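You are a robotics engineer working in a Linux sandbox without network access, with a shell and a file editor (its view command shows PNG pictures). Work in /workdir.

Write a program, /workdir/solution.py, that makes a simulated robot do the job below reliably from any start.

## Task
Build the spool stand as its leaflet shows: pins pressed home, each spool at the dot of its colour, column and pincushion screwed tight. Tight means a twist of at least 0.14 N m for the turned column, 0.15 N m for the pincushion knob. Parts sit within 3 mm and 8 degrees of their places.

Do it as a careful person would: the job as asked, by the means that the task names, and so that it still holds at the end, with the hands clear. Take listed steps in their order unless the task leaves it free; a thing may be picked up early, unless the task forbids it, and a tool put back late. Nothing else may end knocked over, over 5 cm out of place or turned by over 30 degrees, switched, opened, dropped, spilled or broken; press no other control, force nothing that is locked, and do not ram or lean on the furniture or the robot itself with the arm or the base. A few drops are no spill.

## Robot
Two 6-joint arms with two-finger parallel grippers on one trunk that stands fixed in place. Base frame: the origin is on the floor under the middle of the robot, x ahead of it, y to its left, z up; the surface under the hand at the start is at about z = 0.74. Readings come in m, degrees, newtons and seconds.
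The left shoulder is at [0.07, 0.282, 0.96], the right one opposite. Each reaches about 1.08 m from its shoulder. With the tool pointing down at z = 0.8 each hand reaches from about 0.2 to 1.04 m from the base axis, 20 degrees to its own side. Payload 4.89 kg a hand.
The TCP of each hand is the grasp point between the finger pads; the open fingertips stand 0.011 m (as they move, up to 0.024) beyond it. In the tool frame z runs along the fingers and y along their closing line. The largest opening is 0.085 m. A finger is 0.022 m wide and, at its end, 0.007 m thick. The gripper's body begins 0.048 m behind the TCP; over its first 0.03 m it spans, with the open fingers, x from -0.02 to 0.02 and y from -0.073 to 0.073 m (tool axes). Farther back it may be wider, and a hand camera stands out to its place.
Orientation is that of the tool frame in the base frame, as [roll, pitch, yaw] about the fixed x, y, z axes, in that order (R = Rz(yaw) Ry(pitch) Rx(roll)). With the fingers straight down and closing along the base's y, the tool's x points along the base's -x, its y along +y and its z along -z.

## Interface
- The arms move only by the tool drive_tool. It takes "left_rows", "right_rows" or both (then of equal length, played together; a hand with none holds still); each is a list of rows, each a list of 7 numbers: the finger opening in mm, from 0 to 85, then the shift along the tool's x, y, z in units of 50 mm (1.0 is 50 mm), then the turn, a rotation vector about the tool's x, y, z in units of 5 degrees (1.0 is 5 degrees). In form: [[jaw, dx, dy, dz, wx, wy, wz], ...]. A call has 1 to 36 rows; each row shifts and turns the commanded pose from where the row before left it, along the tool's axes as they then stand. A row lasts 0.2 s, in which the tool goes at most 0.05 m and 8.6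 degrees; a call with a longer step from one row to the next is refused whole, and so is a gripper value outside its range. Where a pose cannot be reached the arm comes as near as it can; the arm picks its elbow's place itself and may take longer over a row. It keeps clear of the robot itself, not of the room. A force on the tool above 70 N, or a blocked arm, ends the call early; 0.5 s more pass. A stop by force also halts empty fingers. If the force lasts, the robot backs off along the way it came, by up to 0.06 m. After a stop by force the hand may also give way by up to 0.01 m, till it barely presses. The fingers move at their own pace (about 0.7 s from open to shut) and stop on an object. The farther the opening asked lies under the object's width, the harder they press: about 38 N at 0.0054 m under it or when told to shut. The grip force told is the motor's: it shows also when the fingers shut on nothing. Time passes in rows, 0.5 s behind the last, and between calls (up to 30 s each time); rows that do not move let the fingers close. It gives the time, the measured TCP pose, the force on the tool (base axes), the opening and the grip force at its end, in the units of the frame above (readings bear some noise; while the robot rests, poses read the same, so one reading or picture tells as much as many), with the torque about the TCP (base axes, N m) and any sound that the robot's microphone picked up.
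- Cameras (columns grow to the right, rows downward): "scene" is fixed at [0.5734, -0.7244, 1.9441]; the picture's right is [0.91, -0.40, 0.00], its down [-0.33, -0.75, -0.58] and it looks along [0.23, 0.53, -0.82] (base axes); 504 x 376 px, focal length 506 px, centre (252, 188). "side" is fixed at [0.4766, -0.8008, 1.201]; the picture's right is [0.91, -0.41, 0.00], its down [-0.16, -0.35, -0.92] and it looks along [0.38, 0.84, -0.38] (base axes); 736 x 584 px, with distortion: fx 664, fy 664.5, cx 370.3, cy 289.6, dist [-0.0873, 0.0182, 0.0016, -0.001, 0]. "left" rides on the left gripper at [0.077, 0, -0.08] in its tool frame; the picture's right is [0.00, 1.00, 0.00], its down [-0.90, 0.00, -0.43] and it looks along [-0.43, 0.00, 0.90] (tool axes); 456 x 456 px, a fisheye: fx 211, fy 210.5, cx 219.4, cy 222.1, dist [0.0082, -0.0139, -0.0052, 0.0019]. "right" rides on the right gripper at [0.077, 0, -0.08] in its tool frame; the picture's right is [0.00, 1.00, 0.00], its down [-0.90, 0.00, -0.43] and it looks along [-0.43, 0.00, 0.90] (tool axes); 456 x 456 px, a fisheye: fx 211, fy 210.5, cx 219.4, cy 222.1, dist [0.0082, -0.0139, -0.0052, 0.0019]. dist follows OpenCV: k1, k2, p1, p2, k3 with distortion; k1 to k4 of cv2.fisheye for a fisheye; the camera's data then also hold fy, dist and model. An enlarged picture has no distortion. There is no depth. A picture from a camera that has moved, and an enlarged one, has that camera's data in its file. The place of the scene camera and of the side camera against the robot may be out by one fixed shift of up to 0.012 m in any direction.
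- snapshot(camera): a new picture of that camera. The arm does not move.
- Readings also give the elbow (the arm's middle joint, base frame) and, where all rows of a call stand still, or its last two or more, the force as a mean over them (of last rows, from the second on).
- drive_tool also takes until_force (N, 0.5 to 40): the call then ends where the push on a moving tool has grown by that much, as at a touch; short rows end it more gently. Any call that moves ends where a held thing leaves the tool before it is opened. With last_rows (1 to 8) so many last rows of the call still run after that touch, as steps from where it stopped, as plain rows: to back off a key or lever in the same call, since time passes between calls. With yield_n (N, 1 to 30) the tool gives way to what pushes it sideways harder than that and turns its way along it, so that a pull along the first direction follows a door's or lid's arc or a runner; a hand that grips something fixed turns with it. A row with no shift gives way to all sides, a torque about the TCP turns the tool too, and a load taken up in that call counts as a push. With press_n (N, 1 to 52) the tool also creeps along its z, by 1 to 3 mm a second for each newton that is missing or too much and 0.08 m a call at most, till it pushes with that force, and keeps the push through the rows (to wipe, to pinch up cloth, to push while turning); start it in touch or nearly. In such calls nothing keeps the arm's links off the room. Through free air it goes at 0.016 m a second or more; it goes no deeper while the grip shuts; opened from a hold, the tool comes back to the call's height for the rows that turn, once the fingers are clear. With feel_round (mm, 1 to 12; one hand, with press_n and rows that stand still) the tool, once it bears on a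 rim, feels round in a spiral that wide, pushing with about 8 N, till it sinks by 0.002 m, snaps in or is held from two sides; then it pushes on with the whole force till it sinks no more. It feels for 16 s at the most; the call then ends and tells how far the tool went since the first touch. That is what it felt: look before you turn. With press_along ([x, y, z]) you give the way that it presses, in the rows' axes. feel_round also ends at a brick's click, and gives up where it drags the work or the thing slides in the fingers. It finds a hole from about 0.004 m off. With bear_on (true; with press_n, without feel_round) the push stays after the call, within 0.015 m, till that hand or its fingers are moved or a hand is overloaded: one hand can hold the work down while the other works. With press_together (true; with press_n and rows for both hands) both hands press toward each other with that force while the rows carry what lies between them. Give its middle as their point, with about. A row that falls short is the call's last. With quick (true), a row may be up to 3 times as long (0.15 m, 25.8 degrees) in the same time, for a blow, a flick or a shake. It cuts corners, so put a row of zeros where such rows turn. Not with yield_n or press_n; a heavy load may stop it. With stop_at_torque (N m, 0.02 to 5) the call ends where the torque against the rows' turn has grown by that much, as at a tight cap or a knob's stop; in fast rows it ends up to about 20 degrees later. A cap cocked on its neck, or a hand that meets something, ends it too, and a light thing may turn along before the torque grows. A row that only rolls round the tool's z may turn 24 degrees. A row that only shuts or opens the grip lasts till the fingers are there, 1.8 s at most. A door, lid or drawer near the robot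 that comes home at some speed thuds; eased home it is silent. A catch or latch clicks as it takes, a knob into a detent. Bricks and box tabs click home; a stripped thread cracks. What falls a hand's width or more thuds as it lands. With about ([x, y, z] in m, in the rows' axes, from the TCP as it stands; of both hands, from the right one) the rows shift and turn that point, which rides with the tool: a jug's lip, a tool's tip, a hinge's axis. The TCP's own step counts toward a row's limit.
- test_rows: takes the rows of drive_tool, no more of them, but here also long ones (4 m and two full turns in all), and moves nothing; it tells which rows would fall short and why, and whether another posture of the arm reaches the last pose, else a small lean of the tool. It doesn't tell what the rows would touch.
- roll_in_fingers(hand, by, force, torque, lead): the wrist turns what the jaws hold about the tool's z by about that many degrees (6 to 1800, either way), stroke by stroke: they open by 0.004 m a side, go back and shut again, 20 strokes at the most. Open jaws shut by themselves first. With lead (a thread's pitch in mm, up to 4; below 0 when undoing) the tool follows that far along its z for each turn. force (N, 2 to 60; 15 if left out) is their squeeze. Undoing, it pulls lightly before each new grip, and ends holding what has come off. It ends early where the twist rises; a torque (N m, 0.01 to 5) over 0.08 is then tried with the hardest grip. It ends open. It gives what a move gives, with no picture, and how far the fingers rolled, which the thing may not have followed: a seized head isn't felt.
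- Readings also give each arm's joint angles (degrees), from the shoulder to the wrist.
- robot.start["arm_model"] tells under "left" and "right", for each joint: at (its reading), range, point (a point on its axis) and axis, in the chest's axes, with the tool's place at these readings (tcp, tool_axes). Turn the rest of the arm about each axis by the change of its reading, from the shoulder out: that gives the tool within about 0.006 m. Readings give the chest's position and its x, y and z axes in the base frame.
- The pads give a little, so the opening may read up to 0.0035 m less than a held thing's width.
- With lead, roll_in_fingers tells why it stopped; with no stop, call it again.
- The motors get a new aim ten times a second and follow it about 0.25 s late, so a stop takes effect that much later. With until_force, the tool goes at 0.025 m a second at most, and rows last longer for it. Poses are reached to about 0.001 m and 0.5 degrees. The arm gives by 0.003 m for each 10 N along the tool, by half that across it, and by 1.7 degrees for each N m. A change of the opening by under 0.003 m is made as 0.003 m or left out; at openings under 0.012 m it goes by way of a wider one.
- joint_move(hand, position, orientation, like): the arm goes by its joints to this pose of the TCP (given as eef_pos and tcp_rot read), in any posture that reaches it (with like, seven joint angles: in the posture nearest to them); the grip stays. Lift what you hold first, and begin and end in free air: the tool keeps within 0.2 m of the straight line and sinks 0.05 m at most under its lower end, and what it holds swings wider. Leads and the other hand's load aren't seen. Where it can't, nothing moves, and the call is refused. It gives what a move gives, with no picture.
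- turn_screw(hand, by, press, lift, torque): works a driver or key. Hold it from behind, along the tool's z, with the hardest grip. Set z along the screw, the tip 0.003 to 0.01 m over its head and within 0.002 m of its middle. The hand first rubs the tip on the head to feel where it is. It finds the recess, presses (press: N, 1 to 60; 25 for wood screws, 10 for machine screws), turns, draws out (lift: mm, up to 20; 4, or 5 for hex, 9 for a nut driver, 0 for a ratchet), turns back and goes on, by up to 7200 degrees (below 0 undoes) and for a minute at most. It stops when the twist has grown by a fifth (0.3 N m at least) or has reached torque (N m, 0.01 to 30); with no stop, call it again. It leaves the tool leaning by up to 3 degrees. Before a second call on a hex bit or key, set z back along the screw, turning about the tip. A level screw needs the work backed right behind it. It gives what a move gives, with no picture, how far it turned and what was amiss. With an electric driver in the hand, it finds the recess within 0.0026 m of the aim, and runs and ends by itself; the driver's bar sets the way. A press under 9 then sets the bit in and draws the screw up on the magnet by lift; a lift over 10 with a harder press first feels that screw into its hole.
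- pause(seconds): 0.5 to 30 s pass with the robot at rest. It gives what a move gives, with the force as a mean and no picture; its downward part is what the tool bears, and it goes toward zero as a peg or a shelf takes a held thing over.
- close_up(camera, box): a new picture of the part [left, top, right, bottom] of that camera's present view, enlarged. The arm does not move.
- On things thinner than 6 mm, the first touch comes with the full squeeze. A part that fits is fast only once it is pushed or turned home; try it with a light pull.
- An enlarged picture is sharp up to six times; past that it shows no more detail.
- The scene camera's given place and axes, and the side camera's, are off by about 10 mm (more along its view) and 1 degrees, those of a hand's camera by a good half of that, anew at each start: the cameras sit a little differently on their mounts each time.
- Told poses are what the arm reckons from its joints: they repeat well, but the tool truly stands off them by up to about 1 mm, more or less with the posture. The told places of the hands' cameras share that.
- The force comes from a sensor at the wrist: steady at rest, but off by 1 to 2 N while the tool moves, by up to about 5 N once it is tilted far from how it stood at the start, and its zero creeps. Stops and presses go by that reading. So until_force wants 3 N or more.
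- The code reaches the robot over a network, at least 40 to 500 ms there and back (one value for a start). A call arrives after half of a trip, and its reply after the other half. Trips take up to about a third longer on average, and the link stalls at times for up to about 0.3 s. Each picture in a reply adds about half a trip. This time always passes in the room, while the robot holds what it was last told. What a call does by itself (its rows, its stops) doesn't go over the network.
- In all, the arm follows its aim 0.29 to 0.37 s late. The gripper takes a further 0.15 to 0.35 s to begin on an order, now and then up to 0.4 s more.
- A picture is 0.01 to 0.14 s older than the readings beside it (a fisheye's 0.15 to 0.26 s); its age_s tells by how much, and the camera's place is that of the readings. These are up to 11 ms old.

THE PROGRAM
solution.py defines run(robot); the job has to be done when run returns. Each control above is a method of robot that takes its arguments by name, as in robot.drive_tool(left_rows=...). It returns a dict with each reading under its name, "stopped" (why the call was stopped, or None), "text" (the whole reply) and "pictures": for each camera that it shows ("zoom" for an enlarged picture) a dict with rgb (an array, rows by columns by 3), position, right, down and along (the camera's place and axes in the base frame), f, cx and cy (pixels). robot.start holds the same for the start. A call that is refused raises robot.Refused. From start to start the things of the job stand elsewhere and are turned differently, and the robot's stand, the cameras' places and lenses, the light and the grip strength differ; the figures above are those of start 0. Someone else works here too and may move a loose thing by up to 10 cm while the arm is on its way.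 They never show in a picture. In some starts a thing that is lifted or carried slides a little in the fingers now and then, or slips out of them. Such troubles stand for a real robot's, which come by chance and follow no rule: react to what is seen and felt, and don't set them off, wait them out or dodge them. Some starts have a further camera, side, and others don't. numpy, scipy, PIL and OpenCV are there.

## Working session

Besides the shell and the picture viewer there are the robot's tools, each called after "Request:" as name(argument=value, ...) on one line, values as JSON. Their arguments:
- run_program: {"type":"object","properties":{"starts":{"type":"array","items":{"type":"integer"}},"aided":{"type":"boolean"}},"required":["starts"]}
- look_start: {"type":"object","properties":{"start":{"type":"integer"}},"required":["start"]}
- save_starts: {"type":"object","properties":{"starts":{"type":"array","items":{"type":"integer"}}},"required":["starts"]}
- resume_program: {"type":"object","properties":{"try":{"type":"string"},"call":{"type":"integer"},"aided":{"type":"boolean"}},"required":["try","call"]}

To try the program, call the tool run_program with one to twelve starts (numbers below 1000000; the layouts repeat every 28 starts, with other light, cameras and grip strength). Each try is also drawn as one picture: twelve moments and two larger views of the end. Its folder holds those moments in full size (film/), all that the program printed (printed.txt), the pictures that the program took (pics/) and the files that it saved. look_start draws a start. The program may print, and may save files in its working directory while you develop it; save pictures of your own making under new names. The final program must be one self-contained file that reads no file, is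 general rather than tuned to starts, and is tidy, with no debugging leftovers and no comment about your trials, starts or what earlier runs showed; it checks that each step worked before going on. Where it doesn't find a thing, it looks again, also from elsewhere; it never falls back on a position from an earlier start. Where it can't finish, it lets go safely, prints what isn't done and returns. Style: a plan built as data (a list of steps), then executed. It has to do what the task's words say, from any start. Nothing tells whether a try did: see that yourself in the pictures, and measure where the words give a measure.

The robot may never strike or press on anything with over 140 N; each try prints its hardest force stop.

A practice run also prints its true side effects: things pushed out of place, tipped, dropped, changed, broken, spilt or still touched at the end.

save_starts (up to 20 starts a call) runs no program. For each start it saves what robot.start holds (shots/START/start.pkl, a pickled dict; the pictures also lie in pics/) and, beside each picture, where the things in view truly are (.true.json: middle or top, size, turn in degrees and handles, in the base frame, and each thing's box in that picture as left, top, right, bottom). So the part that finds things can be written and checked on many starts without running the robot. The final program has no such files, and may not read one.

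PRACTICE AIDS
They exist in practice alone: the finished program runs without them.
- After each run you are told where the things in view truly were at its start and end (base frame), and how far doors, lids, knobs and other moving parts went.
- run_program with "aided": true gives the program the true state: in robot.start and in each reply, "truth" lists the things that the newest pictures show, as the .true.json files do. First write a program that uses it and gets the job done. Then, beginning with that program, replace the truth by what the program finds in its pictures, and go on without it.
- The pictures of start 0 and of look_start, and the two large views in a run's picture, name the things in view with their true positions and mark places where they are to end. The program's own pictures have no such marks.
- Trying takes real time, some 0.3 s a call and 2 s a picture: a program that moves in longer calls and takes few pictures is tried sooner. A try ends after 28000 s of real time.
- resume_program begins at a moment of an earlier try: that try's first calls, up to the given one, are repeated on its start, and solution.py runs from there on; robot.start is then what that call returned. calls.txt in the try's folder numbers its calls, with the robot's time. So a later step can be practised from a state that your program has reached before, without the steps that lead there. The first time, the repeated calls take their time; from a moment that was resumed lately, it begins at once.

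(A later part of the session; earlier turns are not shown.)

```bash
cd /workdir; cat src/p3_hand.py
```

```text
# ---------------------------------------------------------------- room to move

def box_corners(boxes):
    picks = np.array(list(itertools.product((0, 1), repeat=3)))
    return boxes[:, picks, np.arange(3)].reshape(-1, 3)


def clearance(tool, boxes, cloud, floor=TABLE, links=()):
    """The least distance of boxes in the tool frame, and of the arm's links, from a cloud and a floor."""
    least = carry(tool, box_corners(boxes))[:, 2].min() - floor
    local = carry(inverse(tool), cloud)
    local = local[((local > boxes.min((0, 1)) - 30 * MM) & (local < boxes.max((0, 1)) + 30 * MM)).all(axis=1)]
    if len(local):
        outside = np.maximum(np.maximum(boxes[:, :1] - local, local - boxes[:, 1:]), 0)
        least = min(least, math.sqrt((outside ** 2).sum(axis=-1).min()))
    for start, end, radius in links:
        lowest = min(start[2], end[2]) - radius - 10 * MM
        least = min(least, lowest - TABLE)
        near = cloud[cloud[:, 2] > lowest - 30 * MM] - start
        if len(near):
            link = end - start
            nearest = np.clip(near @ link / (link @ link), 0, 1)[:, None] * link
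            least = min(least, np.linalg.norm(near - nearest, axis=1).min() - radius - 10 * MM)
    return least


def sweep(side, first, last, step):
    """The postures on the way from one to another, at most a step and 8 degrees apart."""
    count = 1
    while True:
        postures = np.linspace(first, last, count + 1)
        tools = [arm_at(side, joints)[0] for joints in postures]
        longest = max(max(distance(a, b) / step, np.linalg.norm(rotation_between(a, b)) / (8 * DEG))
                      for a, b in zip(tools, tools[1:]))
        if longest <= 1 and np.abs(last - first).max() <= count * 12 * DEG:
            return list(postures[1:])
        count = max(count + 1, math.ceil(count * longest))


def headroom(side, joints, lowest, boxes, cloud, floor):
    """The least rise of a posture, from the lowest up, at which the arm stands clear of everything."""
    rises, rooms = lowest + np.arange(22) * 15 * MM, []
    for rise in rises:
        tool, links = arm_at(side, lifted(joints, rise))
        rooms.append(clearance(tool, boxes, cloud, floor, links))
        if rooms[-1] > 18 * MM:
            return rise
    if max(rooms) < 4 * MM:
        raise Trouble("no free way for the arm")
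    return rises[np.argmax(np.array(rooms) > max(rooms) - 3 * MM)]


def route(side, start, goal, boxes, cloud, loaded):
    """Poses that lead up from the start, across above everything and down to the goal; a load goes slow and low."""
    first, last = posture(side, start), joints_for(side, goal, spare=0)
    if last is None:
        raise Trouble("a pose is out of reach")
    stations = [first] + sweep(side, first, last, 25 * MM if loaded else 40 * MM)
    levels = np.array([arm_at(side, joints)[0][2, 3] for joints in stations])
    floor, lowest = (TABLE, levels.min() - levels) if loaded else (TABLE + 65 * MM, 0 * levels)
    lowest[[0, -1]] = 0
    needs = levels + [headroom(side, joints, low, boxes, cloud, floor) for joints, low in zip(stations, lowest)]
    apart = np.abs(np.subtract.outer(*[np.arange(len(needs))] * 2))
    heights = (needs - 40 * MM * np.maximum(apart - 1, 0)).max(axis=1)
    rises = np.minimum(np.maximum.accumulate(heights), np.maximum.accumulate(heights[::-1])[::-1]) - levels

    def climb(joints, rise):
        return [lifted(joints, height) for height in np.linspace(0, rise, math.ceil(rise / (40 * MM)) + 1)]

    postures = (climb(first, rises[0]) + [lifted(joints, rise) for joints, rise in zip(stations, rises)]
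                + climb(last, rises[-1])[::-1])
    return [arm_at(side, joints)[0] for a, b in zip(postures, postures[1:]) for joints in sweep(side, a, b, 48 * MM)]


# ---------------------------------------------------------------- the hands

GIVE = 0.42 * MM


class Hand:
    """One arm with its gripper and camera.

    pose is the tool's measured pose and aim the commanded one, from which the rows count.
    """

    def __init__(self, robot, name, side):
        self.robot, self.name, self.side = robot, name, side
        self.height_error, self.lens_error, self.table_colour = 0.0, np.eye(4), None
        self.force_zero, self.torque_zero = np.zeros(3), np.zeros(3)
        self.read(robot.start)
        self.aim, self.arrivals, self.opening = self.pose, 0, WIDEST
        self.fisheye = robot.start["pictures"][name]
        self.mount = inverse(self.pose) @ camera_pose(self.fisheye)
        self.load, self.grasp, self.parked = None, None, False

    def read(self, reply):
        axes = Rotation.from_euler("xyz", reply[f"{self.name}_tcp_rot"], degrees=True).as_matrix()
        self.pose = raised(frame(axes, reply[f"{self.name}_eef_pos"]), self.height_error)
        self.force = reply.get(f"{self.name}_mean force", reply[f"{self.name}_ft_force"]) - self.force_zero
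        self.torque = reply[f"{self.name}_ft_torque"] - self.torque_zero
        self.gap = reply[f"{self.name}_finger_gap"]
        self.roll = self.side * reply[f"{self.name}_joint angles"][6] * DEG
        self.heard = str(reply.get("heard") or "")

    def drive(self, poses, rest=2, free=True, **options):
        """Plays one row for each pose and rests; returns why the robot stopped, or None."""
        poses = [self.aim] + list(poses)
        poses += poses[-1:] * rest
        rows = [[round(float(value), 6) for value in (self.opening / MM, *((inverse(a) @ b)[:3, 3] / (50 * MM)),
                                                      *(rotation_between(a, b) / (5 * DEG)))]
                for a, b in zip(poses, poses[1:])]
        for first in range(0, len(rows), 36):
            try:
                reply = self.robot.drive_tool(**{f"{self.name}_rows": rows[first:first + 36]}, **options)
            except self.robot.Refused as refusal:
                raise Trouble(f"the robot refused a move: {refusal}") from refusal
            self.read(reply)
            self.aim = self.pose if reply["stopped"] else poses[min(first + 36, len(rows))]
            self.mind_load(reply["stopped"] or "")
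            if reply["stopped"]:
                self.arrivals = 0
                return reply["stopped"]
        if free:
            self.arrivals = 1 if distance(self.aim, self.pose) > 2 * MM else min(self.arrivals + 1, 5)
            self.aim = blend(self.aim, self.pose, 1 / self.arrivals)
        return None

    def mind_load(self, stopped):
        if self.load and self.opening == 0 and ("left the tool" in stopped or self.gap < 0.5 * self.grasp.width):
            lost, self.load = self.load, None
            lost.lose()
            raise Trouble(f"the {lost.name} slipped out of the fingers")

    def line(self, goal, step=30 * MM, **options):
        angle = np.linalg.norm(rotation_between(self.aim, goal))
        count = max(1, math.ceil(max(distance(self.aim, goal) / step, angle / (8 * DEG))))
        return self.drive([blend(self.aim, goal, (k + 1) / count) for k in range(count)], **options)

    def go(self, goal, **options):
        """A straight move that nothing may stop."""
        stopped = self.line(goal, **options)
        if stopped:
            raise Trouble(f"the {self.name} hand was stopped: {stopped}")

    def travel(self, goal, cloud):
        boxes = gripper_boxes(max(self.gap, self.opening))
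        if self.load:
            points = carry(self.load.seat, self.load.shape.cloud)
            boxes = np.concatenate([boxes, [[points.min(axis=0), points.max(axis=0)]]])
        stopped = self.drive(route(self.side, self.aim, goal, boxes, cloud, bool(self.load)))
        if stopped or distance(self.pose, goal) > 8 * MM:
            raise Trouble(f"the {self.name} hand did not arrive: {stopped}")

    def set_opening(self, opening):
        self.opening = min(opening, WIDEST)
        self.drive([], rest=1, free=False)

    def tare(self):
        """Takes what the wrist feels in free air as its zero."""
        self.drive([], rest=3, free=False)
        self.force_zero, self.torque_zero = self.force_zero + self.force, self.torque_zero + self.torque
        self.force, self.torque = np.zeros(3), np.zeros(3)

    def press(self, force, poses=(), rest=8, **options):
        """Pushes straight down with this force while the rows play; returns why it stopped, or None."""
        stopped = self.drive(poses, rest, free=False, press_n=float(max(1.0, force + self.force_zero[2])),
                             press_along=[float(value) for value in -self.aim[2, :3]], **options)
        self.aim, self.arrivals = self.pose, 0
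        return stopped

    def stir(self, radius):
        """Circles under a light push, so that what the hand holds can find its hole."""
        middle = self.aim
        self.press(4, [shift(*radius * spoke) @ middle for spoke in circle(12)] + [middle], rest=1)

    def ease(self):
        """Takes the push off what the hand presses on."""
        for _ in range(3):
            if self.force[2] < 2.0:
                break
            self.drive([raised(self.aim, min(self.force[2], 25) * GIVE)], free=False)
            self.aim, self.arrivals = self.pose, 0

    def picture(self, low, high):
        """An enlarged picture of the rays between two corners, given as slopes in the camera's axes."""
        (left, top), (right, bottom), (u, v) = low, high, (np.array(low) + high) / 2
        window = np.array([[left, v], [u, top], [right, v], [u, bottom]])
        pixels = (unit(window) * np.arctan(np.linalg.norm(window, axis=1, keepdims=True)) * self.fisheye["f"]
                  + [self.fisheye["cx"], self.fisheye["cy"]])
        box = np.clip(pixels[np.arange(4), [0, 1, 0, 1]], 0, len(self.fisheye["rgb"]))
        try:
            return self.robot.close_up(camera=self.name, box=[round(value) for value in box])["pictures"]["zoom"]
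        except self.robot.Refused as refusal:
            raise Trouble(f"the robot refused a picture: {refusal}") from refusal

    def look(self, middle, radius):
        """A view of a ball round a point."""
        local = carry(inverse(self.pose @ self.mount @ self.lens_error), middle)
        half = radius * np.linalg.norm(local) / local[2] ** 2
        return View(self.picture(local[:2] / local[2] - half, local[:2] / local[2] + half), self)

    def panorama(self):
        """A wide view of all that lies before the fingers."""
        centres = [np.array(centre) for centre in itertools.product((-0.54, 0.0, 0.54), (-0.52, 0.0))]
        return View(stitched([self.picture(centre - 0.33, centre + 0.33) for centre in centres]), self)

    def camera_at(self, eye, axes):
        """The tool's pose with these axes that puts the camera at the eye."""
        return frame(axes[:3, :3], np.array(eye) - axes[:3, :3] @ self.mount[:3, 3])
```

```bash
cd /workdir; cat src/p4_bench.py
```

```text
# ---------------------------------------------------------------- knowing where things are

THINGS = {
    "leaflet": LEAFLET, "base": BASE, "rack": RACK, "column": COLUMN, "deck": DECK,
    **{f"pin {number}": PIN for number in range(1, 6)},
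    **{f"{colour} spool": shape for colour, shape in SPOOLS.items()},
    "knob": KNOB, "bobbin 1": BOBBIN, "bobbin 2": BOBBIN, "thimble": THIMBLE}
LANDMARKS = ("leaflet", "base", "rack", "column")
# The flat tops on which a part that has slipped may come to lie.
LEDGES = {BASE: 24 * MM, DECK: 7.8 * MM, RACK: 26 * MM}

# Where the left camera stands for a survey, and the tool's tilt; the right one stands opposite.
VIEWPOINTS = [((0.38, 0.26, 1.22), -25 * DEG), ((0.64, 0.26, 1.16), 0.0), ((0.78, 0.20, 1.16), -6 * DEG)]
PARKING = np.array([0.42, 0.40, 1.10])
# The scores at which a finding counts, and the share of an outline that has to lie on edges.
SURE, LIKELY, FITS = 0.48, 0.38, 0.45


def grid(xs, ys, zs):
    return np.array(list(itertools.product(xs, ys, zs)))


class Bench:
    """The hands and the things, and the looking that keeps their places true."""

    def __init__(self, robot):
        self.hands = [Hand(robot, "left", 1), Hand(robot, "right", -1)]
        self.things = {name: Thing(name, shape) for name, shape in THINGS.items()}
        for pin, slot in zip((thing for thing in self.things.values() if thing.shape is PIN), RACK_SLOTS):
            pin.host, pin.seat = self.things["rack"], slot
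        self.things["column"].upset = True

    def others(self, *things):
        return [other for other in self.things.values() if other.pose is not None and other not in things]

    def with_riders(self, thing):
        return [thing] + [other for other in self.things.values() if other.rides_on(thing)]

    def seat_of(self, step):
        return step.seat if step.host is None else self.things[step.host].pose @ step.seat

    def cloud(self, *things):
        """Points on everything but these things and the hands' loads, and on the walls that may stand beside them."""
        known = self.others(*things, *(hand.load for hand in self.hands))
        sides = [other.pose[1, 3] for other in self.others()] + [-0.44, 0.44]
        walls = grid(np.arange(0.2, 1.3, 0.05), (min(sides) - 0.22, max(sides) + 0.22), np.arange(TABLE, 1.5, 0.05))
        return np.concatenate([walls] + [carry(other.pose, other.shape.cloud) for other in known])

    def park(self, hand):
        if not hand.parked:
            hand.travel(shift(*PARKING * [1, hand.side, 1]) @ hand_axes(math.pi, 0), self.cloud())
            hand.parked = True

    def fly(self, hand, goal):
        """Brings a hand to a pose above the things, with the other hand out of its way."""
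        self.park(next(other for other in self.hands if other is not hand))
        hand.parked = False
        hand.travel(goal, self.cloud())

    def fit(self, view, thing, spread, reach, guess=np.eye(4), pivot=None):
        """Corrects a thing's pose by a view, beginning with a guessed motion; returns whether it then fits."""
        pose, pivot = guess @ thing.pose, shift(*thing.middle) if pivot is None else pivot
        motion, share = refine(view, bodies_of(thing.shape.solids, pose), bulk_of(self.others(thing)), pivot, spread,
                               max(4.0, reach / view.pixel_size(thing.middle)))
        if share > FITS:
            thing.put(motion @ pose, thing.host)
        return share > FITS

    def follow(self, view, thing):
        """Finds a thing that may have been pushed or turned a little; returns whether it is there."""
        ticks, angles = np.arange(-14, 15) * 0.75 * MM, np.arange(-7, 8) * 1.5 * DEG
        offsets, pivot = grid(ticks, ticks, [0.0]), shift(*thing.middle)
        guess = likeliest(view, bodies_of(thing.shape.solids, thing.pose), bulk_of(self.others(thing)),
                          [pivot @ turn(z=angle) @ inverse(pivot) for angle in angles], offsets,
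                          log_chances(angles, offsets, 5 * DEG, 5 * MM))
        return self.fit(view, thing, ON_TABLE * [0.3, 0.3, 0.5, 0, 0, 0.3], 1.5 * MM, guess)

    def recognise(self, views, thing, anew):
        """A loose thing in wide views: near its last place, on the table, or on something that it fell on."""
        shape, others = thing.shape, self.others(*self.with_riders(thing))
        if thing.pose is not None and not anew:
            if any(part.fast for part in self.with_riders(thing)) and any(self.follow(view, thing) for view in views):
                return 1.0, thing.pose
            score, pose = best_of(settle(view, view.covered(others), thing, thing.pose, 15 * MM, others) for view in views)
            if score > LIKELY:
                return 1.0, pose
        cell = 0.1 if shape.extent < 0.05 else 0.15
        spots = grid(np.arange(0.45, 1.26, cell), np.arange(-0.65, 0.66, cell), [TABLE])
        rests = shape.rests if thing.upset else shape.rests[:1]
        found = [search(views, thing, rests, others, spots, 0.55 * cell)]
        for ledge in [other for other in others if other.shape in LEDGES and thing.upset and not anew]:
            if best_of(found)[0] < SURE:
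                top = carry(ledge.pose, UP * LEDGES[ledge.shape])
                hiding = [other for other in others if other is not ledge and (
                    other.pose[2, 3] + other.shape.height > top[2] or not ledge.rides_on(other))]
                found.append(search(views, thing, rests, hiding, [top], ledge.shape.radius))
        return best_of(found)

    def free_slots(self, pin):
        taken = [other.seat for other in self.others(pin) if other.host is self.things["rack"]]
        return [slot for slot in RACK_SLOTS if all(distance(slot, seat) > 20 * MM for seat in taken)]

    def survey(self, names=THINGS, anew=False):
        """Finds the things on the table, from further viewpoints while any is in doubt."""
        scores = {self.things[name]: 0.0 for name in names if self.things[name].host is None}
        for eye, tilt in VIEWPOINTS:
            views = []
            for hand in self.hands:
                self.fly(hand, hand.camera_at(np.array(eye) * [1, hand.side, 1], hand_axes(math.pi, tilt)))
                if not hand.load and hand.opening < WIDEST:
                    hand.set_opening(WIDEST)
                views.append(hand.panorama())
                if hand.table_colour is None:
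                    hand.table_colour = views[-1].median(grid(np.arange(0.58, 1, 0.015), np.arange(-0.4, 0.4, 0.025), [TABLE]))
            for thing in [thing for thing, score in scores.items() if score < SURE]:
                score, pose = self.recognise(views, thing, anew)
                if score > max(LIKELY, scores[thing]):
                    scores[thing] = score
                    thing.put(pose)
            if min(scores.values()) >= SURE:
                break

    def calibration_poses(self, hand, count=6):
        """Poses from which a hand's camera faces the base in ways as different as the arm allows."""
        target, cloud, options = self.things["base"].middle, self.cloud(), []
        for lean, side, azimuth in itertools.product((0, 20, 40), (-25, 0, 25), range(0, 360, 20)):
            axes = turn(x=side * DEG, y=-lean * DEG) @ hand_axes(azimuth * DEG, 0)
            sight = (axes @ hand.mount)[:3, 2]
            tool = hand.camera_at(target - 0.27 * sight, axes)
            joints = joints_for(hand.side, tool, spare=15 * MM)
            if joints is not None and sight[2] < -0.7 and clearance(
                    tool, gripper_boxes(WIDEST), cloud, TABLE + 50 * MM, arm_at(hand.side, joints)[1]) > 40 * MM:
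                options.append((joints[5], tool))
        if len(options) < count:
            raise Trouble(f"the {hand.name} camera cannot get round the base")
        chosen = [min(options, key=lambda option: option[0])]
        while len(chosen) < count:
            chosen.append(max(options, key=lambda option: min(
                np.linalg.norm(rotation_between(option[1], tool)) for _, tool in chosen)))
        return [tool for _, tool in sorted(chosen, key=lambda option: option[0])]

    def calibrate(self, hand):
        """Finds how a hand's camera sits on its mount, from views of the base's dots."""
        base, sightings = self.things["base"], []
        dots = np.array([solid.place[:3, 3] + UP * solid.z[-1] for solid in BASE.solids[2:]])
        for tool in self.calibration_poses(hand):
            self.fly(hand, tool)
            view = hand.look(base.middle, 0.115)
            covered, sight = view.covered([]), unit(base.middle - view.pose[:3, 3])
            _, pose = best_of(match(view, covered, BASE, [shift(*depth * MM * sight) @ base.pose], 25 * MM, 2 * MM)
                              for depth in range(-35, 36, 5))
            score, pose = settle(view, covered, base, pose, 3 * MM, [])
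            motion, share = refine(view, bodies_of(BASE.solids, pose), [], pose, np.array([6 * MM] * 3 + [2 * DEG] * 3))
            if min(score, share) > SURE:
                sightings.append((view, motion @ pose))
        if len(sightings) < 4:
            raise Trouble(f"the {hand.name} camera did not see the base well")
        spread = np.array([6 * MM, 6 * MM, 12 * MM] + [0.6 * DEG] * 3 + [1 * MM, 30 * MM, 30 * MM, 20 * DEG])

        def unpack(values):
            error = values * spread
            return (shift(*error[:3]) @ turn(*error[3:6]), error[6],
                    shift(*base.pose[:2, 3] + error[7:9], TABLE) @ turn(z=heading(sightings[0][1][:, 0]) + error[9]))

        def misses(values):
            lens, height, pose = unpack(values)
            return np.concatenate([values] + [
                (view.project(carry(pose, dots), raised(view.told, height) @ lens)
                 - view.project(carry(seen, dots))).ravel() for view, seen in sightings])

        lens, height, pose = unpack(least_squares(misses, np.zeros(len(spread)), loss="soft_l1", f_scale=1.5).x)
        hand.pose, hand.aim = (raised(tool, height - hand.height_error) for tool in (hand.pose, hand.aim))
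        hand.lens_error, hand.height_error = lens, height
        base.put(pose)
```

```bash
cd /workdir; cat src/p5_job.py
```

```text
# ---------------------------------------------------------------- the plan

@dataclass
class Step:
    """A part is to be joined to a host at a seat; lead_in is how far above the seat they first meet."""
    part: str
    joint: str
    host: str = None
    seat: np.ndarray = None
    lead_in: float = 0.0


PLAN = [
    Step("base", "slide"),
    Step("column", "screw", "base", around(0, 0, 24), 13 * MM),
    *[Step(f"pin {number}", "press", "base", around(53.9, degrees, 10), 14 * MM)
      for number, degrees in enumerate(DOT_DEGREES.values(), 1)],
    *[Step(f"{colour} spool", "rest", "base", around(53.9, degrees, 24), 56 * MM)
      for colour, degrees in DOT_DEGREES.items()],
    Step("deck", "rest", "base", around(0, 0, 140), 35.5 * MM),
    Step("knob", "screw", "base", around(0, 0, 165.8), 10 * MM),
    Step("bobbin 1", "rest", "deck", around(43, 120, 7.8), 15 * MM),
    Step("bobbin 2", "rest", "deck", around(43, 240, 7.8), 15 * MM),
    Step("thimble", "rest", "deck", around(43, 0, 7.8), 16 * MM)]


# ---------------------------------------------------------------- choosing grasps

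# Where a standing part is held (mm): its width there, the height, and how much lower the fingers may reach.
GRIPS = {BASE: (7.9, 33, 5.5), COLUMN: (31.6, 112, 13.2), PIN: (5.9, 54, 14), DECK: (30, 19, 6.5),
         KNOB: (47.7, 12, 5.5), BOBBIN: (20.6, 6.5, 4.7), THIMBLE: (18.2, 10, 7),
         **{shape: (31.9, 44, 14) for shape in SPOOLS.values()}}
TWO_ENDED = (PIN, BOBBIN, *SPOOLS.values())
# The most that the tool may tilt (degrees) for each kind of joint.
STEEPEST = {"slide": 30, "screw": 0, "press": 45, "rest": 30, "stand": 60}
HOVER = 70 * MM


@dataclass
class Grasp:
    """A way to hold a thing.

    tool is the tool's pose in the thing's frame, and slant its angle (degrees) to the thing's axis;
    pinch is the point between the pads in the tool's frame.
    """
    tool: np.ndarray
    slant: float
    pinch: np.ndarray
    width: float
    opening: float


@dataclass
class Move:
    """A hand takes a thing that rests in a pose, and brings it to a step's seat."""
    hand: Hand
    thing: Thing
    pose: np.ndarray
    grasp: Grasp
    step: Step


def opening_for(shape):
    return max(GRIPS[shape][0] + 14, 24) * MM


def tipped(pose):
    """By how many degrees a thing's axis leans from upright."""
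    return round(math.degrees(math.acos(np.clip(pose[2, 2], -1, 1))))


def tilt_for(slant, pose):
    """The tool's tilt in the room (degrees) when it holds a thing at a slant to the thing's axis."""
    return slant - math.copysign(tipped(pose), slant)


def spins_for(slant, pose):
    """Groups of like turns (degrees) about a thing's axis from which the tool can come at it."""
    if abs(pose[2, 2]) > 0.9:
        return [range(0, 360, 15)]
    return [[(0 if slant > 0 else 180) + roll] for roll in (0, -12, 12, -24, 24)]


def holds(shape, pose):
    """Where a thing in this pose can be held: (width, height on its axis, reach below that, opening)."""
    if tipped(pose) <= 25:
        yield *np.array(GRIPS[shape]) * MM, opening_for(shape)
        return
    body, clear = shape.solids[0], carry(pose, shape.middle)[2] - carry(pose, shape.cloud)[:, 2].min()
    for height in [shape.middle[2]] + [shape.height - PAD_HALF_WIDTH] * (shape is PIN):
        width = 2 * np.interp(height + np.linspace(-1, 1, 23) * PAD_HALF_WIDTH, body.z, body.r).max()
        yield width, height, min(clear, height, 16 * MM) - 1.2 * MM, max(width + 11 * MM, 17 * MM)


def grasps(shape, pose):
    """The ways to hold a thing that rests in this pose, each with the spins that the thing itself allows."""
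    slants = [slant for slant in range(-180, 181, 15) if abs(tilt_for(slant, pose)) <= 60]
    for (width, height, depth, opening), slant in itertools.product(holds(shape, pose), slants):
        axes = hand_axes(0, slant * DEG)
        for spins in spins_for(slant, pose):
            x, y, z = (pose @ turn(z=spins[0] * DEG) @ axes)[2, :3]
            across, below = -7.5 * MM * x, depth - (opening / 2 + 7 * MM) * abs(y)
            pinch = np.array([across, 0, fingertip(width) - (PAD_HALF_WIDTH * abs(x) + across * x - below) / z])
            tool = shift(z=height) @ axes @ shift(*-pinch)
            if below > min(3 * MM, 0.9 * depth):
                yield Grasp(tool, slant, pinch, width, opening), [spin for spin in spins if clearance(
                    turn(z=spin * DEG) @ tool, gripper_boxes(opening), shape.cloud, -1.0) > 2.5 * MM]


def awkwardness(hand, tool, boxes, cloud, floor, rise):
    """How ill a pose and the way straight up from it suit a hand; infinite where they don't."""
    lowest = carry(tool, box_corners(boxes))[:, 2].reshape(-1, 8).min(axis=1) - floor
    postures = [joints_for(hand.side, raised(tool, height)) for height in (0, rise / 5, rise / 2, rise)]
    if lowest.min() < 1 * MM or lowest[8:].min() < 8 * MM or any(joints is None for joints in postures):
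        return math.inf
    room = 14 * MM
    for joints in postures:
        pose, links = arm_at(hand.side, joints)
        room = min(room, clearance(pose, boxes, cloud, 0.0, links))
        if room < 4 * MM:
            return math.inf
    stretch = max(0.0, 35 * DEG - (postures[-1][2] - postures[-1][1])) / (15 * DEG)
    tilt = math.acos(min(1.0, -tool[2, 2])) + 2 * abs(tool[2, 1]) * (floor < TABLE + 2 * MM)
    return (14 * MM - room) / (2.5 * MM) + abs(postures[0][5]) / (120 * DEG) + stretch + tilt / (20 * DEG)


def plan_move(bench, thing, steps):
    """The best way to take a thing and bring it to the first of the steps that can be reached, or None."""
    shape, cloud = thing.shape, bench.cloud(*bench.with_riders(thing))

    def costs(hand, pose, grasp, opening, spins, rise):
        floor = carry(pose, shape.cloud)[:, 2].min()
        above, boxes = cloud[cloud[:, 2] > floor + 1 * MM], gripper_boxes(opening)
        found = {spin: awkwardness(hand, pose @ turn(z=spin * DEG) @ grasp.tool, boxes, above, floor, rise)
                 for spin in spins}
        return {spin: cost for spin, cost in found.items() if cost < math.inf}

    if isinstance(thing.host, Hand):
        takes = [(thing.host, thing.pose, replace(thing.host.grasp, tool=inverse(thing.seat)), {0: 0.0})]
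    else:
        flipped = thing.pose @ shift(z=shape.height) @ turn(x=math.pi)
        takes = [(hand, pose, grasp, costs(hand, pose, grasp, grasp.opening, spins, HOVER))
                 for pose in [thing.pose] + [flipped] * (shape in TWO_ENDED and tipped(thing.pose) > 25)
                 for grasp, spins in grasps(shape, pose) for hand in bench.hands]
    for step in steps:
        target, moves = bench.seat_of(step), []
        keyed = shape.keyed and step.joint != "stand"
        for hand, pose, grasp, taking in takes:
            if taking and abs(tilt_for(grasp.slant, target)) <= STEEPEST[step.joint]:
                spins = taking if keyed else itertools.chain(*spins_for(grasp.slant, target))
                for last, cost in costs(hand, target, grasp, opening_for(shape), spins, step.lead_in + HOVER).items():
                    first = last if keyed else min(taking, key=taking.get)
                    moves.append((taking[first] + cost + hand.parked, Move(
                        hand, thing, pose, replace(grasp, tool=turn(z=first * DEG) @ grasp.tool),
                        replace(step, seat=step.seat @ turn(z=(last - first) * DEG)))))
        if moves:
            return min(moves, key=lambda entry: entry[0])[1]
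    return None


def from_segment(points, start, end):
    """How far points lie from a straight way, as seen from above."""
    offsets, way = points[:, :2] - start[:2], (end - start)[:2]
    return np.linalg.norm(offsets - np.clip(offsets @ way / (way @ way + 1e-9), 0, 1)[:, None] * way, axis=1)


def beyond_reach(point):
    """How far a point lies outside the part of the table where both hands work at ease."""
    return max(0.0, *(np.linalg.norm((point - shoulder(side))[:2]) - 0.8 for side in (1, -1)))


def resting_places(bench, thing, lane=None):
    """Steps that set a thing down in the open near the robot: standing, or else lying with its top end forward."""
    if thing.shape is PIN:
        return [Step(thing.name, "stand", "rack", slot, 20 * MM) for slot in bench.free_slots(thing)]
    taken, steps = cKDTree(bench.cloud(thing)[:, :2]), []
    for lying in (False, True)[:1 + (tipped(thing.pose) > 25)]:
        options = []
        for spot in grid(np.arange(0.61, 0.86, 0.03), np.arange(-0.39, 0.4, 0.03), [TABLE]):
            forward = heading(shoulder(math.copysign(1, spot[1])) - spot)
            pose = shift(*spot) @ turn(z=forward) @ thing.shape.rests[lying][0]
            points = carry(pose, thing.shape.cloud[::7])
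            room = min(taken.query(points[:, :2])[0].min(), 70 * MM)
            if lane:
                room = min(room, from_segment(points, *lane).min() - BASE.radius)
            way = np.linalg.norm((spot - thing.middle)[:2])
            if room > 22 * MM and way > 30 * MM and points[:, 0].min() > 0.55:
                options.append((0.04 * way + 0.4 * beyond_reach(spot) - room, pose))
        chosen = []
        for _, pose in sorted(options, key=lambda option: option[0]):
            if len(chosen) < 10 and all(distance(pose, other) > 50 * MM for other in chosen):
                chosen.append(pose)
        steps += [Step(thing.name, "stand", None, pose) for pose in chosen]
    return steps


def base_place(bench):
    """Where the base is to stand for both hands to work on it, and the things that are in its way there."""
    base = bench.things["base"]
    start = base.pose[:3, 3]
    clouds = {other: carry(other.pose, other.shape.cloud) for other in bench.others(*bench.with_riders(base))}
    options = [(25 * beyond_reach(start) - 0.6, start, [])]
    for spot in grid(np.arange(0.64, 0.82, 0.01), np.arange(-0.15, 0.16, 0.01), [TABLE]):
        blockers = [other for other, points in clouds.items() if from_segment(points, start, spot).min()
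                    < min(BASE.radius + 14 * MM, from_segment(points, start, start).min() - 1 * MM)]
        if all(other.shape in GRIPS and other.host is None for other in blockers):
            options.append((25 * beyond_reach(spot) + 0.6 * len(blockers) + np.linalg.norm(spot - start), spot, blockers))
    return min(options, key=lambda option: option[0])[1:]


# ---------------------------------------------------------------- doing it

ATTEMPTS = 6
TIGHT = 0.24
FAST_JOINTS = ("press", "screw")
# How far a part may be off in the fingers (tool axes) and on its seat, along and about each axis.
GRIPPED = np.array([1.5 * MM, 0.5 * MM, 0.05 * MM, 0.7 * DEG, 2 * DEG, 1.5 * DEG])
SLID = np.array([4 * MM, 0.5 * MM, 5 * MM, 0.7 * DEG, 8 * DEG, 1.5 * DEG])
ON_SEAT = np.array([0.7 * MM, 0.7 * MM, 1 * MM, 0.7 * DEG, 0.7 * DEG, 3 * DEG])


class Builder:
    """Carries out the steps of the plan."""

    def __init__(self, robot):
        self.bench, self.calibrated = Bench(robot), set()

    def prepare(self):
        """Leaves the hands empty and clear, the cameras calibrated and the things found."""
        bench = self.bench
        for hand in bench.hands:
            if not hand.load and hand.opening == 0:
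                hand.set_opening(hand.gap + 20 * MM)
        waiting = [hand for hand in bench.hands if hand not in self.calibrated]
        if waiting:
            bench.survey(LANDMARKS, anew=True)
            self.found("base")
        for hand in waiting:
            bench.calibrate(hand)
            self.calibrated.add(hand)
        bench.survey(anew=bool(waiting))
        self.empty_hands()

    def empty_hands(self):
        for hand in self.bench.hands:
            if hand.load:
                self.relocate(hand.load, resting_places(self.bench, hand.load))

    def found(self, name):
        thing = self.bench.things[name]
        if thing.pose is None:
            raise Trouble(f"the {name} is nowhere to be seen")
        return thing

    def perform(self, step):
        bench, thing = self.bench, self.bench.things[step.part]
        if step.joint == "slide":
            return self.slide(self.found(step.part))
        host = self.found(step.host)
        if thing.pose is None or thing.loose and distance(thing.pose, bench.seat_of(step)) < 5 * MM:
            thing.put(bench.seat_of(step), host)
        for _ in range(4):
            move = self.relocate(thing, [step] + (resting_places(bench, thing) if thing.loose else []))
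            if move.step.joint == step.joint:
                return self.check(move.hand, step)
        raise Trouble(f"no grasp brings the {thing.name} to its place")

    def slide(self, base):
        """Draws the base over the table, by its stud, to where both hands reach it."""
        bench = self.bench
        spot, blockers = base_place(bench)
        lane = base.pose[:3, 3], spot
        if np.array_equal(*lane):
            return
        for thing in blockers:
            self.relocate(thing, resting_places(bench, thing, lane))
        move = plan_move(bench, base, [Step("base", "slide", None, frame(base.pose[:3, :3], spot))])
        if move is None:
            raise Trouble("no grasp draws the base nearer")
        hand = move.hand
        self.take(move)
        try:
            hand.go(shift(*(spot - base.pose[:3, 3])[:2]) @ hand.aim, step=8 * MM)
        finally:
            if hand.load:
                self.release(hand, shift(*base.pose[:2, 3], TABLE) @ turn(z=heading(base.pose[:, 0])), None)
        self.sight(hand, base)
        if np.linalg.norm(base.pose[:3, 3] - spot) > 10 * MM:
            raise Trouble("the base did not come along")

    def relocate(self, thing, steps):
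        """Brings a thing to the first of the steps that can be reached, and returns how it went there."""
        move = plan_move(self.bench, thing, steps)
        if move is None:
            raise Trouble(f"the {thing.name} cannot be taken and set down")
        hand, step = move.hand, move.step
        begun = step.joint in FAST_JOINTS and not thing.loose
        if not hand.load:
            self.take(move)
        if not begun:
            self.enter(move)
        try:
            if step.joint in FAST_JOINTS:
                getattr(self, step.joint)(move)
        finally:
            if hand.load:
                height = 0.0 if step.joint == "stand" else max(0.0, self.left_to_go(move))
                self.release(hand, raised(self.bench.seat_of(step), height), self.bench.things.get(step.host))
        return move

    def sight(self, hand, thing):
        """Measures a thing that lies under a hand."""
        view = hand.look(thing.middle, 1.15 * thing.shape.extent + 15 * MM)
        reach = 3 * MM if thing.host else 14 * MM
        score, pose = settle(view, view.covered([]), thing, thing.pose, reach, self.bench.others(thing))
        if score < LIKELY:
            thing.put(None)
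            raise Trouble(f"the {thing.name} is not where it was")
        thing.put(pose, thing.host)

    def sight_load(self, hand):
        """Measures how a thing sits in the fingers; returns whether it could."""
        thing, pinch = hand.load, hand.pose @ shift(*hand.grasp.pinch)
        view = hand.look(thing.middle, 1.1 * thing.shape.extent + 8 * MM)
        return any(self.bench.fit(view, thing, spread, reach, pinch) > SURE
                   for spread, reach in ((GRIPPED, 2.5 * MM), (SLID, 7 * MM)))

    def sight_host(self, hand, host):
        """Measures what is built so far, which may have been pushed a little."""
        view = hand.look(host.middle, 1.15 * host.shape.extent + 10 * MM)
        if not any(self.bench.fit(view, host, ON_TABLE * share, reach) > SURE
                   for share, reach in ((0.5, 4 * MM), (1.5, 12 * MM))):
            raise Trouble(f"the {host.name} is not where it was")

    def take(self, move):
        hand, thing, grasp = move.hand, move.thing, move.grasp
        thing.put(move.pose, thing.host)
        hand.opening = grasp.opening
        self.bench.fly(hand, raised(thing.pose @ grasp.tool, HOVER))
        if thing.host:
            self.sight_host(hand, thing.host)
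        self.sight(hand, thing)
        goal = thing.pose @ grasp.tool
        if distance(raised(goal, HOVER), hand.aim) > 1.5 * MM:
            hand.go(raised(goal, HOVER - 10 * MM))
        hand.tare()
        if hand.line(goal, step=5 * MM, until_force=5) and distance(hand.pose, goal) > 2.5 * MM:
            hand.go(raised(hand.aim, 30 * MM))
            raise Trouble(f"the fingers touched something beside the {thing.name}")
        hand.set_opening(0.0)
        if not max(grasp.width - 4.5 * MM, 0.6 * grasp.width) < hand.gap < grasp.width + 3.5 * MM:
            hand.set_opening(grasp.opening)
            raise Trouble(f"the fingers missed the {thing.name}")
        hand.load, hand.grasp = thing, grasp
        thing.put(thing.pose, hand)
        thing.seat = shift(y=-carry(thing.seat @ grasp.tool, grasp.pinch)[1]) @ thing.seat
        if thing.shape is not BASE:
            self.sight_load(hand)

    def tool_for(self, move, height):
        """The tool's pose that holds the thing this high above its seat."""
        return raised(self.bench.seat_of(move.step) @ inverse(move.thing.seat), height)

    def left_to_go(self, move):
        return move.thing.pose[2, 3] - self.bench.seat_of(move.step)[2, 3]

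    def enter(self, move):
        """Carries the thing over its seat and lowers it as far as it goes without force."""
        hand, thing, step = move.hand, move.thing, move.step
        hand.go(raised(hand.aim, 30 * MM), step=15 * MM)
        self.bench.fly(hand, self.tool_for(move, step.lead_in + 35 * MM))
        entered = step.lead_in - 3.5 * MM if step.joint in FAST_JOINTS else 4 * MM
        for feeling in ({}, {}, {"feel_round": 3}, {"feel_round": 4}):
            if not self.sight_load(hand) and step.joint != "stand":
                raise Trouble(f"the {thing.name} does not sit in the fingers as it should")
            if step.host:
                self.sight_host(hand, self.bench.things[step.host])
            hand.go(self.tool_for(move, step.lead_in + 20 * MM), step=15 * MM)
            hand.tare()
            hand.line(self.tool_for(move, -3 * MM), step=3 * MM, until_force=4)
            for options, enough in (({}, entered - 3 * MM), (feeling, entered)) if step.host else ():
                if self.left_to_go(move) > enough:
                    hand.press(7, rest=min(6 + math.ceil(self.left_to_go(move) / (3 * MM)), 30), **options)
            if self.left_to_go(move) <= entered:
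                return
            if self.left_to_go(move) > step.lead_in - 5 * MM:
                thing.put(raised(thing.pose, step.lead_in - self.left_to_go(move)), hand)
            hand.ease()
            hand.go(raised(hand.aim, step.lead_in + 35 * MM - self.left_to_go(move)), step=8 * MM)
        raise Trouble(f"the {thing.name} does not go in")

    def press(self, move):
        """Pushes the thing home."""
        hand = move.hand
        for force in (16, 21):
            hand.press(force, rest=8)
            if "snap" in hand.heard or "click" in hand.heard:
                return
        if abs(self.left_to_go(move)) > 1.2 * MM:
            raise Trouble(f"the {move.thing.name} does not go home")

    def screw(self, move):
        """Turns the thing clockwise, stroke by stroke and bearing down, till it is tight."""
        hand, thing = move.hand, move.thing
        snug, turned = False, 0.0
        hand.press(10)
        while turned < 12 * 2 * math.pi:
            room = hand.roll + 160 * DEG
            if room < 45 * DEG:
                self.regrip(move)
                continue
            angles = np.arange(1, 3) * 2 * DEG if snug else np.arange(8 * DEG, room, 8 * DEG)
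            axis = shift(*self.bench.seat_of(move.step)[:3, 3])
            poses = [hand.aim] * 2 + [axis @ turn(z=-angle) @ inverse(axis) @ hand.aim for angle in angles]
            turned += 30 * DEG if snug else angles[-1]
            if not snug:
                snug = bool(hand.press(10, poses, rest=0, stop_at_torque=0.08))
                continue
            hand.press(8, poses, rest=4)
            snug = hand.torque[2] > 0.05
            if hand.torque[2] > TIGHT:
                if self.left_to_go(move) > 2.5 * MM:
                    raise Trouble(f"the {thing.name} binds on its thread")
                return
        raise Trouble(f"the {thing.name} does not get tight")

    def regrip(self, move):
        """Lets go of a thing on its thread, rolls the wrist back and takes hold again."""
        hand, thing, tool = move.hand, move.thing, move.grasp.tool
        hand.ease()
        height = self.left_to_go(move)
        hand.set_opening(move.grasp.opening)
        self.sight_host(hand, self.bench.things[move.step.host])
        pose = shift(*self.bench.seat_of(move.step)[:3, 3] + height * UP)
        pose = pose @ turn(z=heading(hand.pose[:, 0]) - heading(tool[:, 0]))
        back = 160 * DEG - hand.roll
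        hand.drive([pose @ turn(z=angle) @ tool for angle in np.linspace(0, back, math.ceil(back / (22 * DEG)) + 1)])
        hand.tare()
        hand.set_opening(0.0)
        thing.put(pose @ turn(z=back), hand)

    def release(self, hand, pose, host):
        thing = hand.load
        hand.ease()
        thing.put(pose, host)
        hand.load = None
        hand.set_opening(opening_for(thing.shape))
        hand.go(raised(hand.aim, HOVER), step=15 * MM)

    def check(self, hand, step):
        """Looks whether the part sits on its seat."""
        bench = self.bench
        thing, host = bench.things[step.part], bench.things[step.host]
        self.sight_host(hand, host)
        seat = bench.seat_of(step)
        thing.put(seat, host)
        view = hand.look(thing.middle, 1.1 * thing.shape.extent + 10 * MM)
        if bench.fit(view, thing, ON_SEAT, 4 * MM) <= SURE:
            thing.put(None)
            raise Trouble(f"the {thing.name} is not on its seat")
        off = distance(thing.pose, seat)
        turned = abs(wrapped(heading(thing.pose[:, 0]) - heading(seat[:, 0]))) * thing.shape.keyed
        if off > 3 * MM or turned > 5 * DEG:
            raise Trouble(f"the {thing.name} sits {off / MM:.1f} mm and {turned / DEG:.0f} degrees off")
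        if not thing.shape.keyed:
            thing.put(seat, host)
        thing.fast = step.joint in FAST_JOINTS

    def attempt(self, step, fresh):
        for _ in range(ATTEMPTS):
            try:
                if not fresh:
                    self.prepare()
                self.perform(step)
                return True
            except Trouble as trouble:
                print(f"{step.part}: {trouble}")
                fresh = False
        return False

    def withdraw(self):
        for action in [self.empty_hands] + [lambda hand=hand: self.bench.park(hand) for hand in self.bench.hands]:
            try:
                action()
            except Trouble as trouble:
                print(trouble)


def run(robot):
    builder = Builder(robot)
    for number, step in enumerate(PLAN):
        if not builder.attempt(step, fresh=number > 0):
            print("Not done:", ", ".join(rest.part for rest in PLAN[number:]))
            break
    else:
        print("The spool stand is built.")
    builder.withdraw()
```

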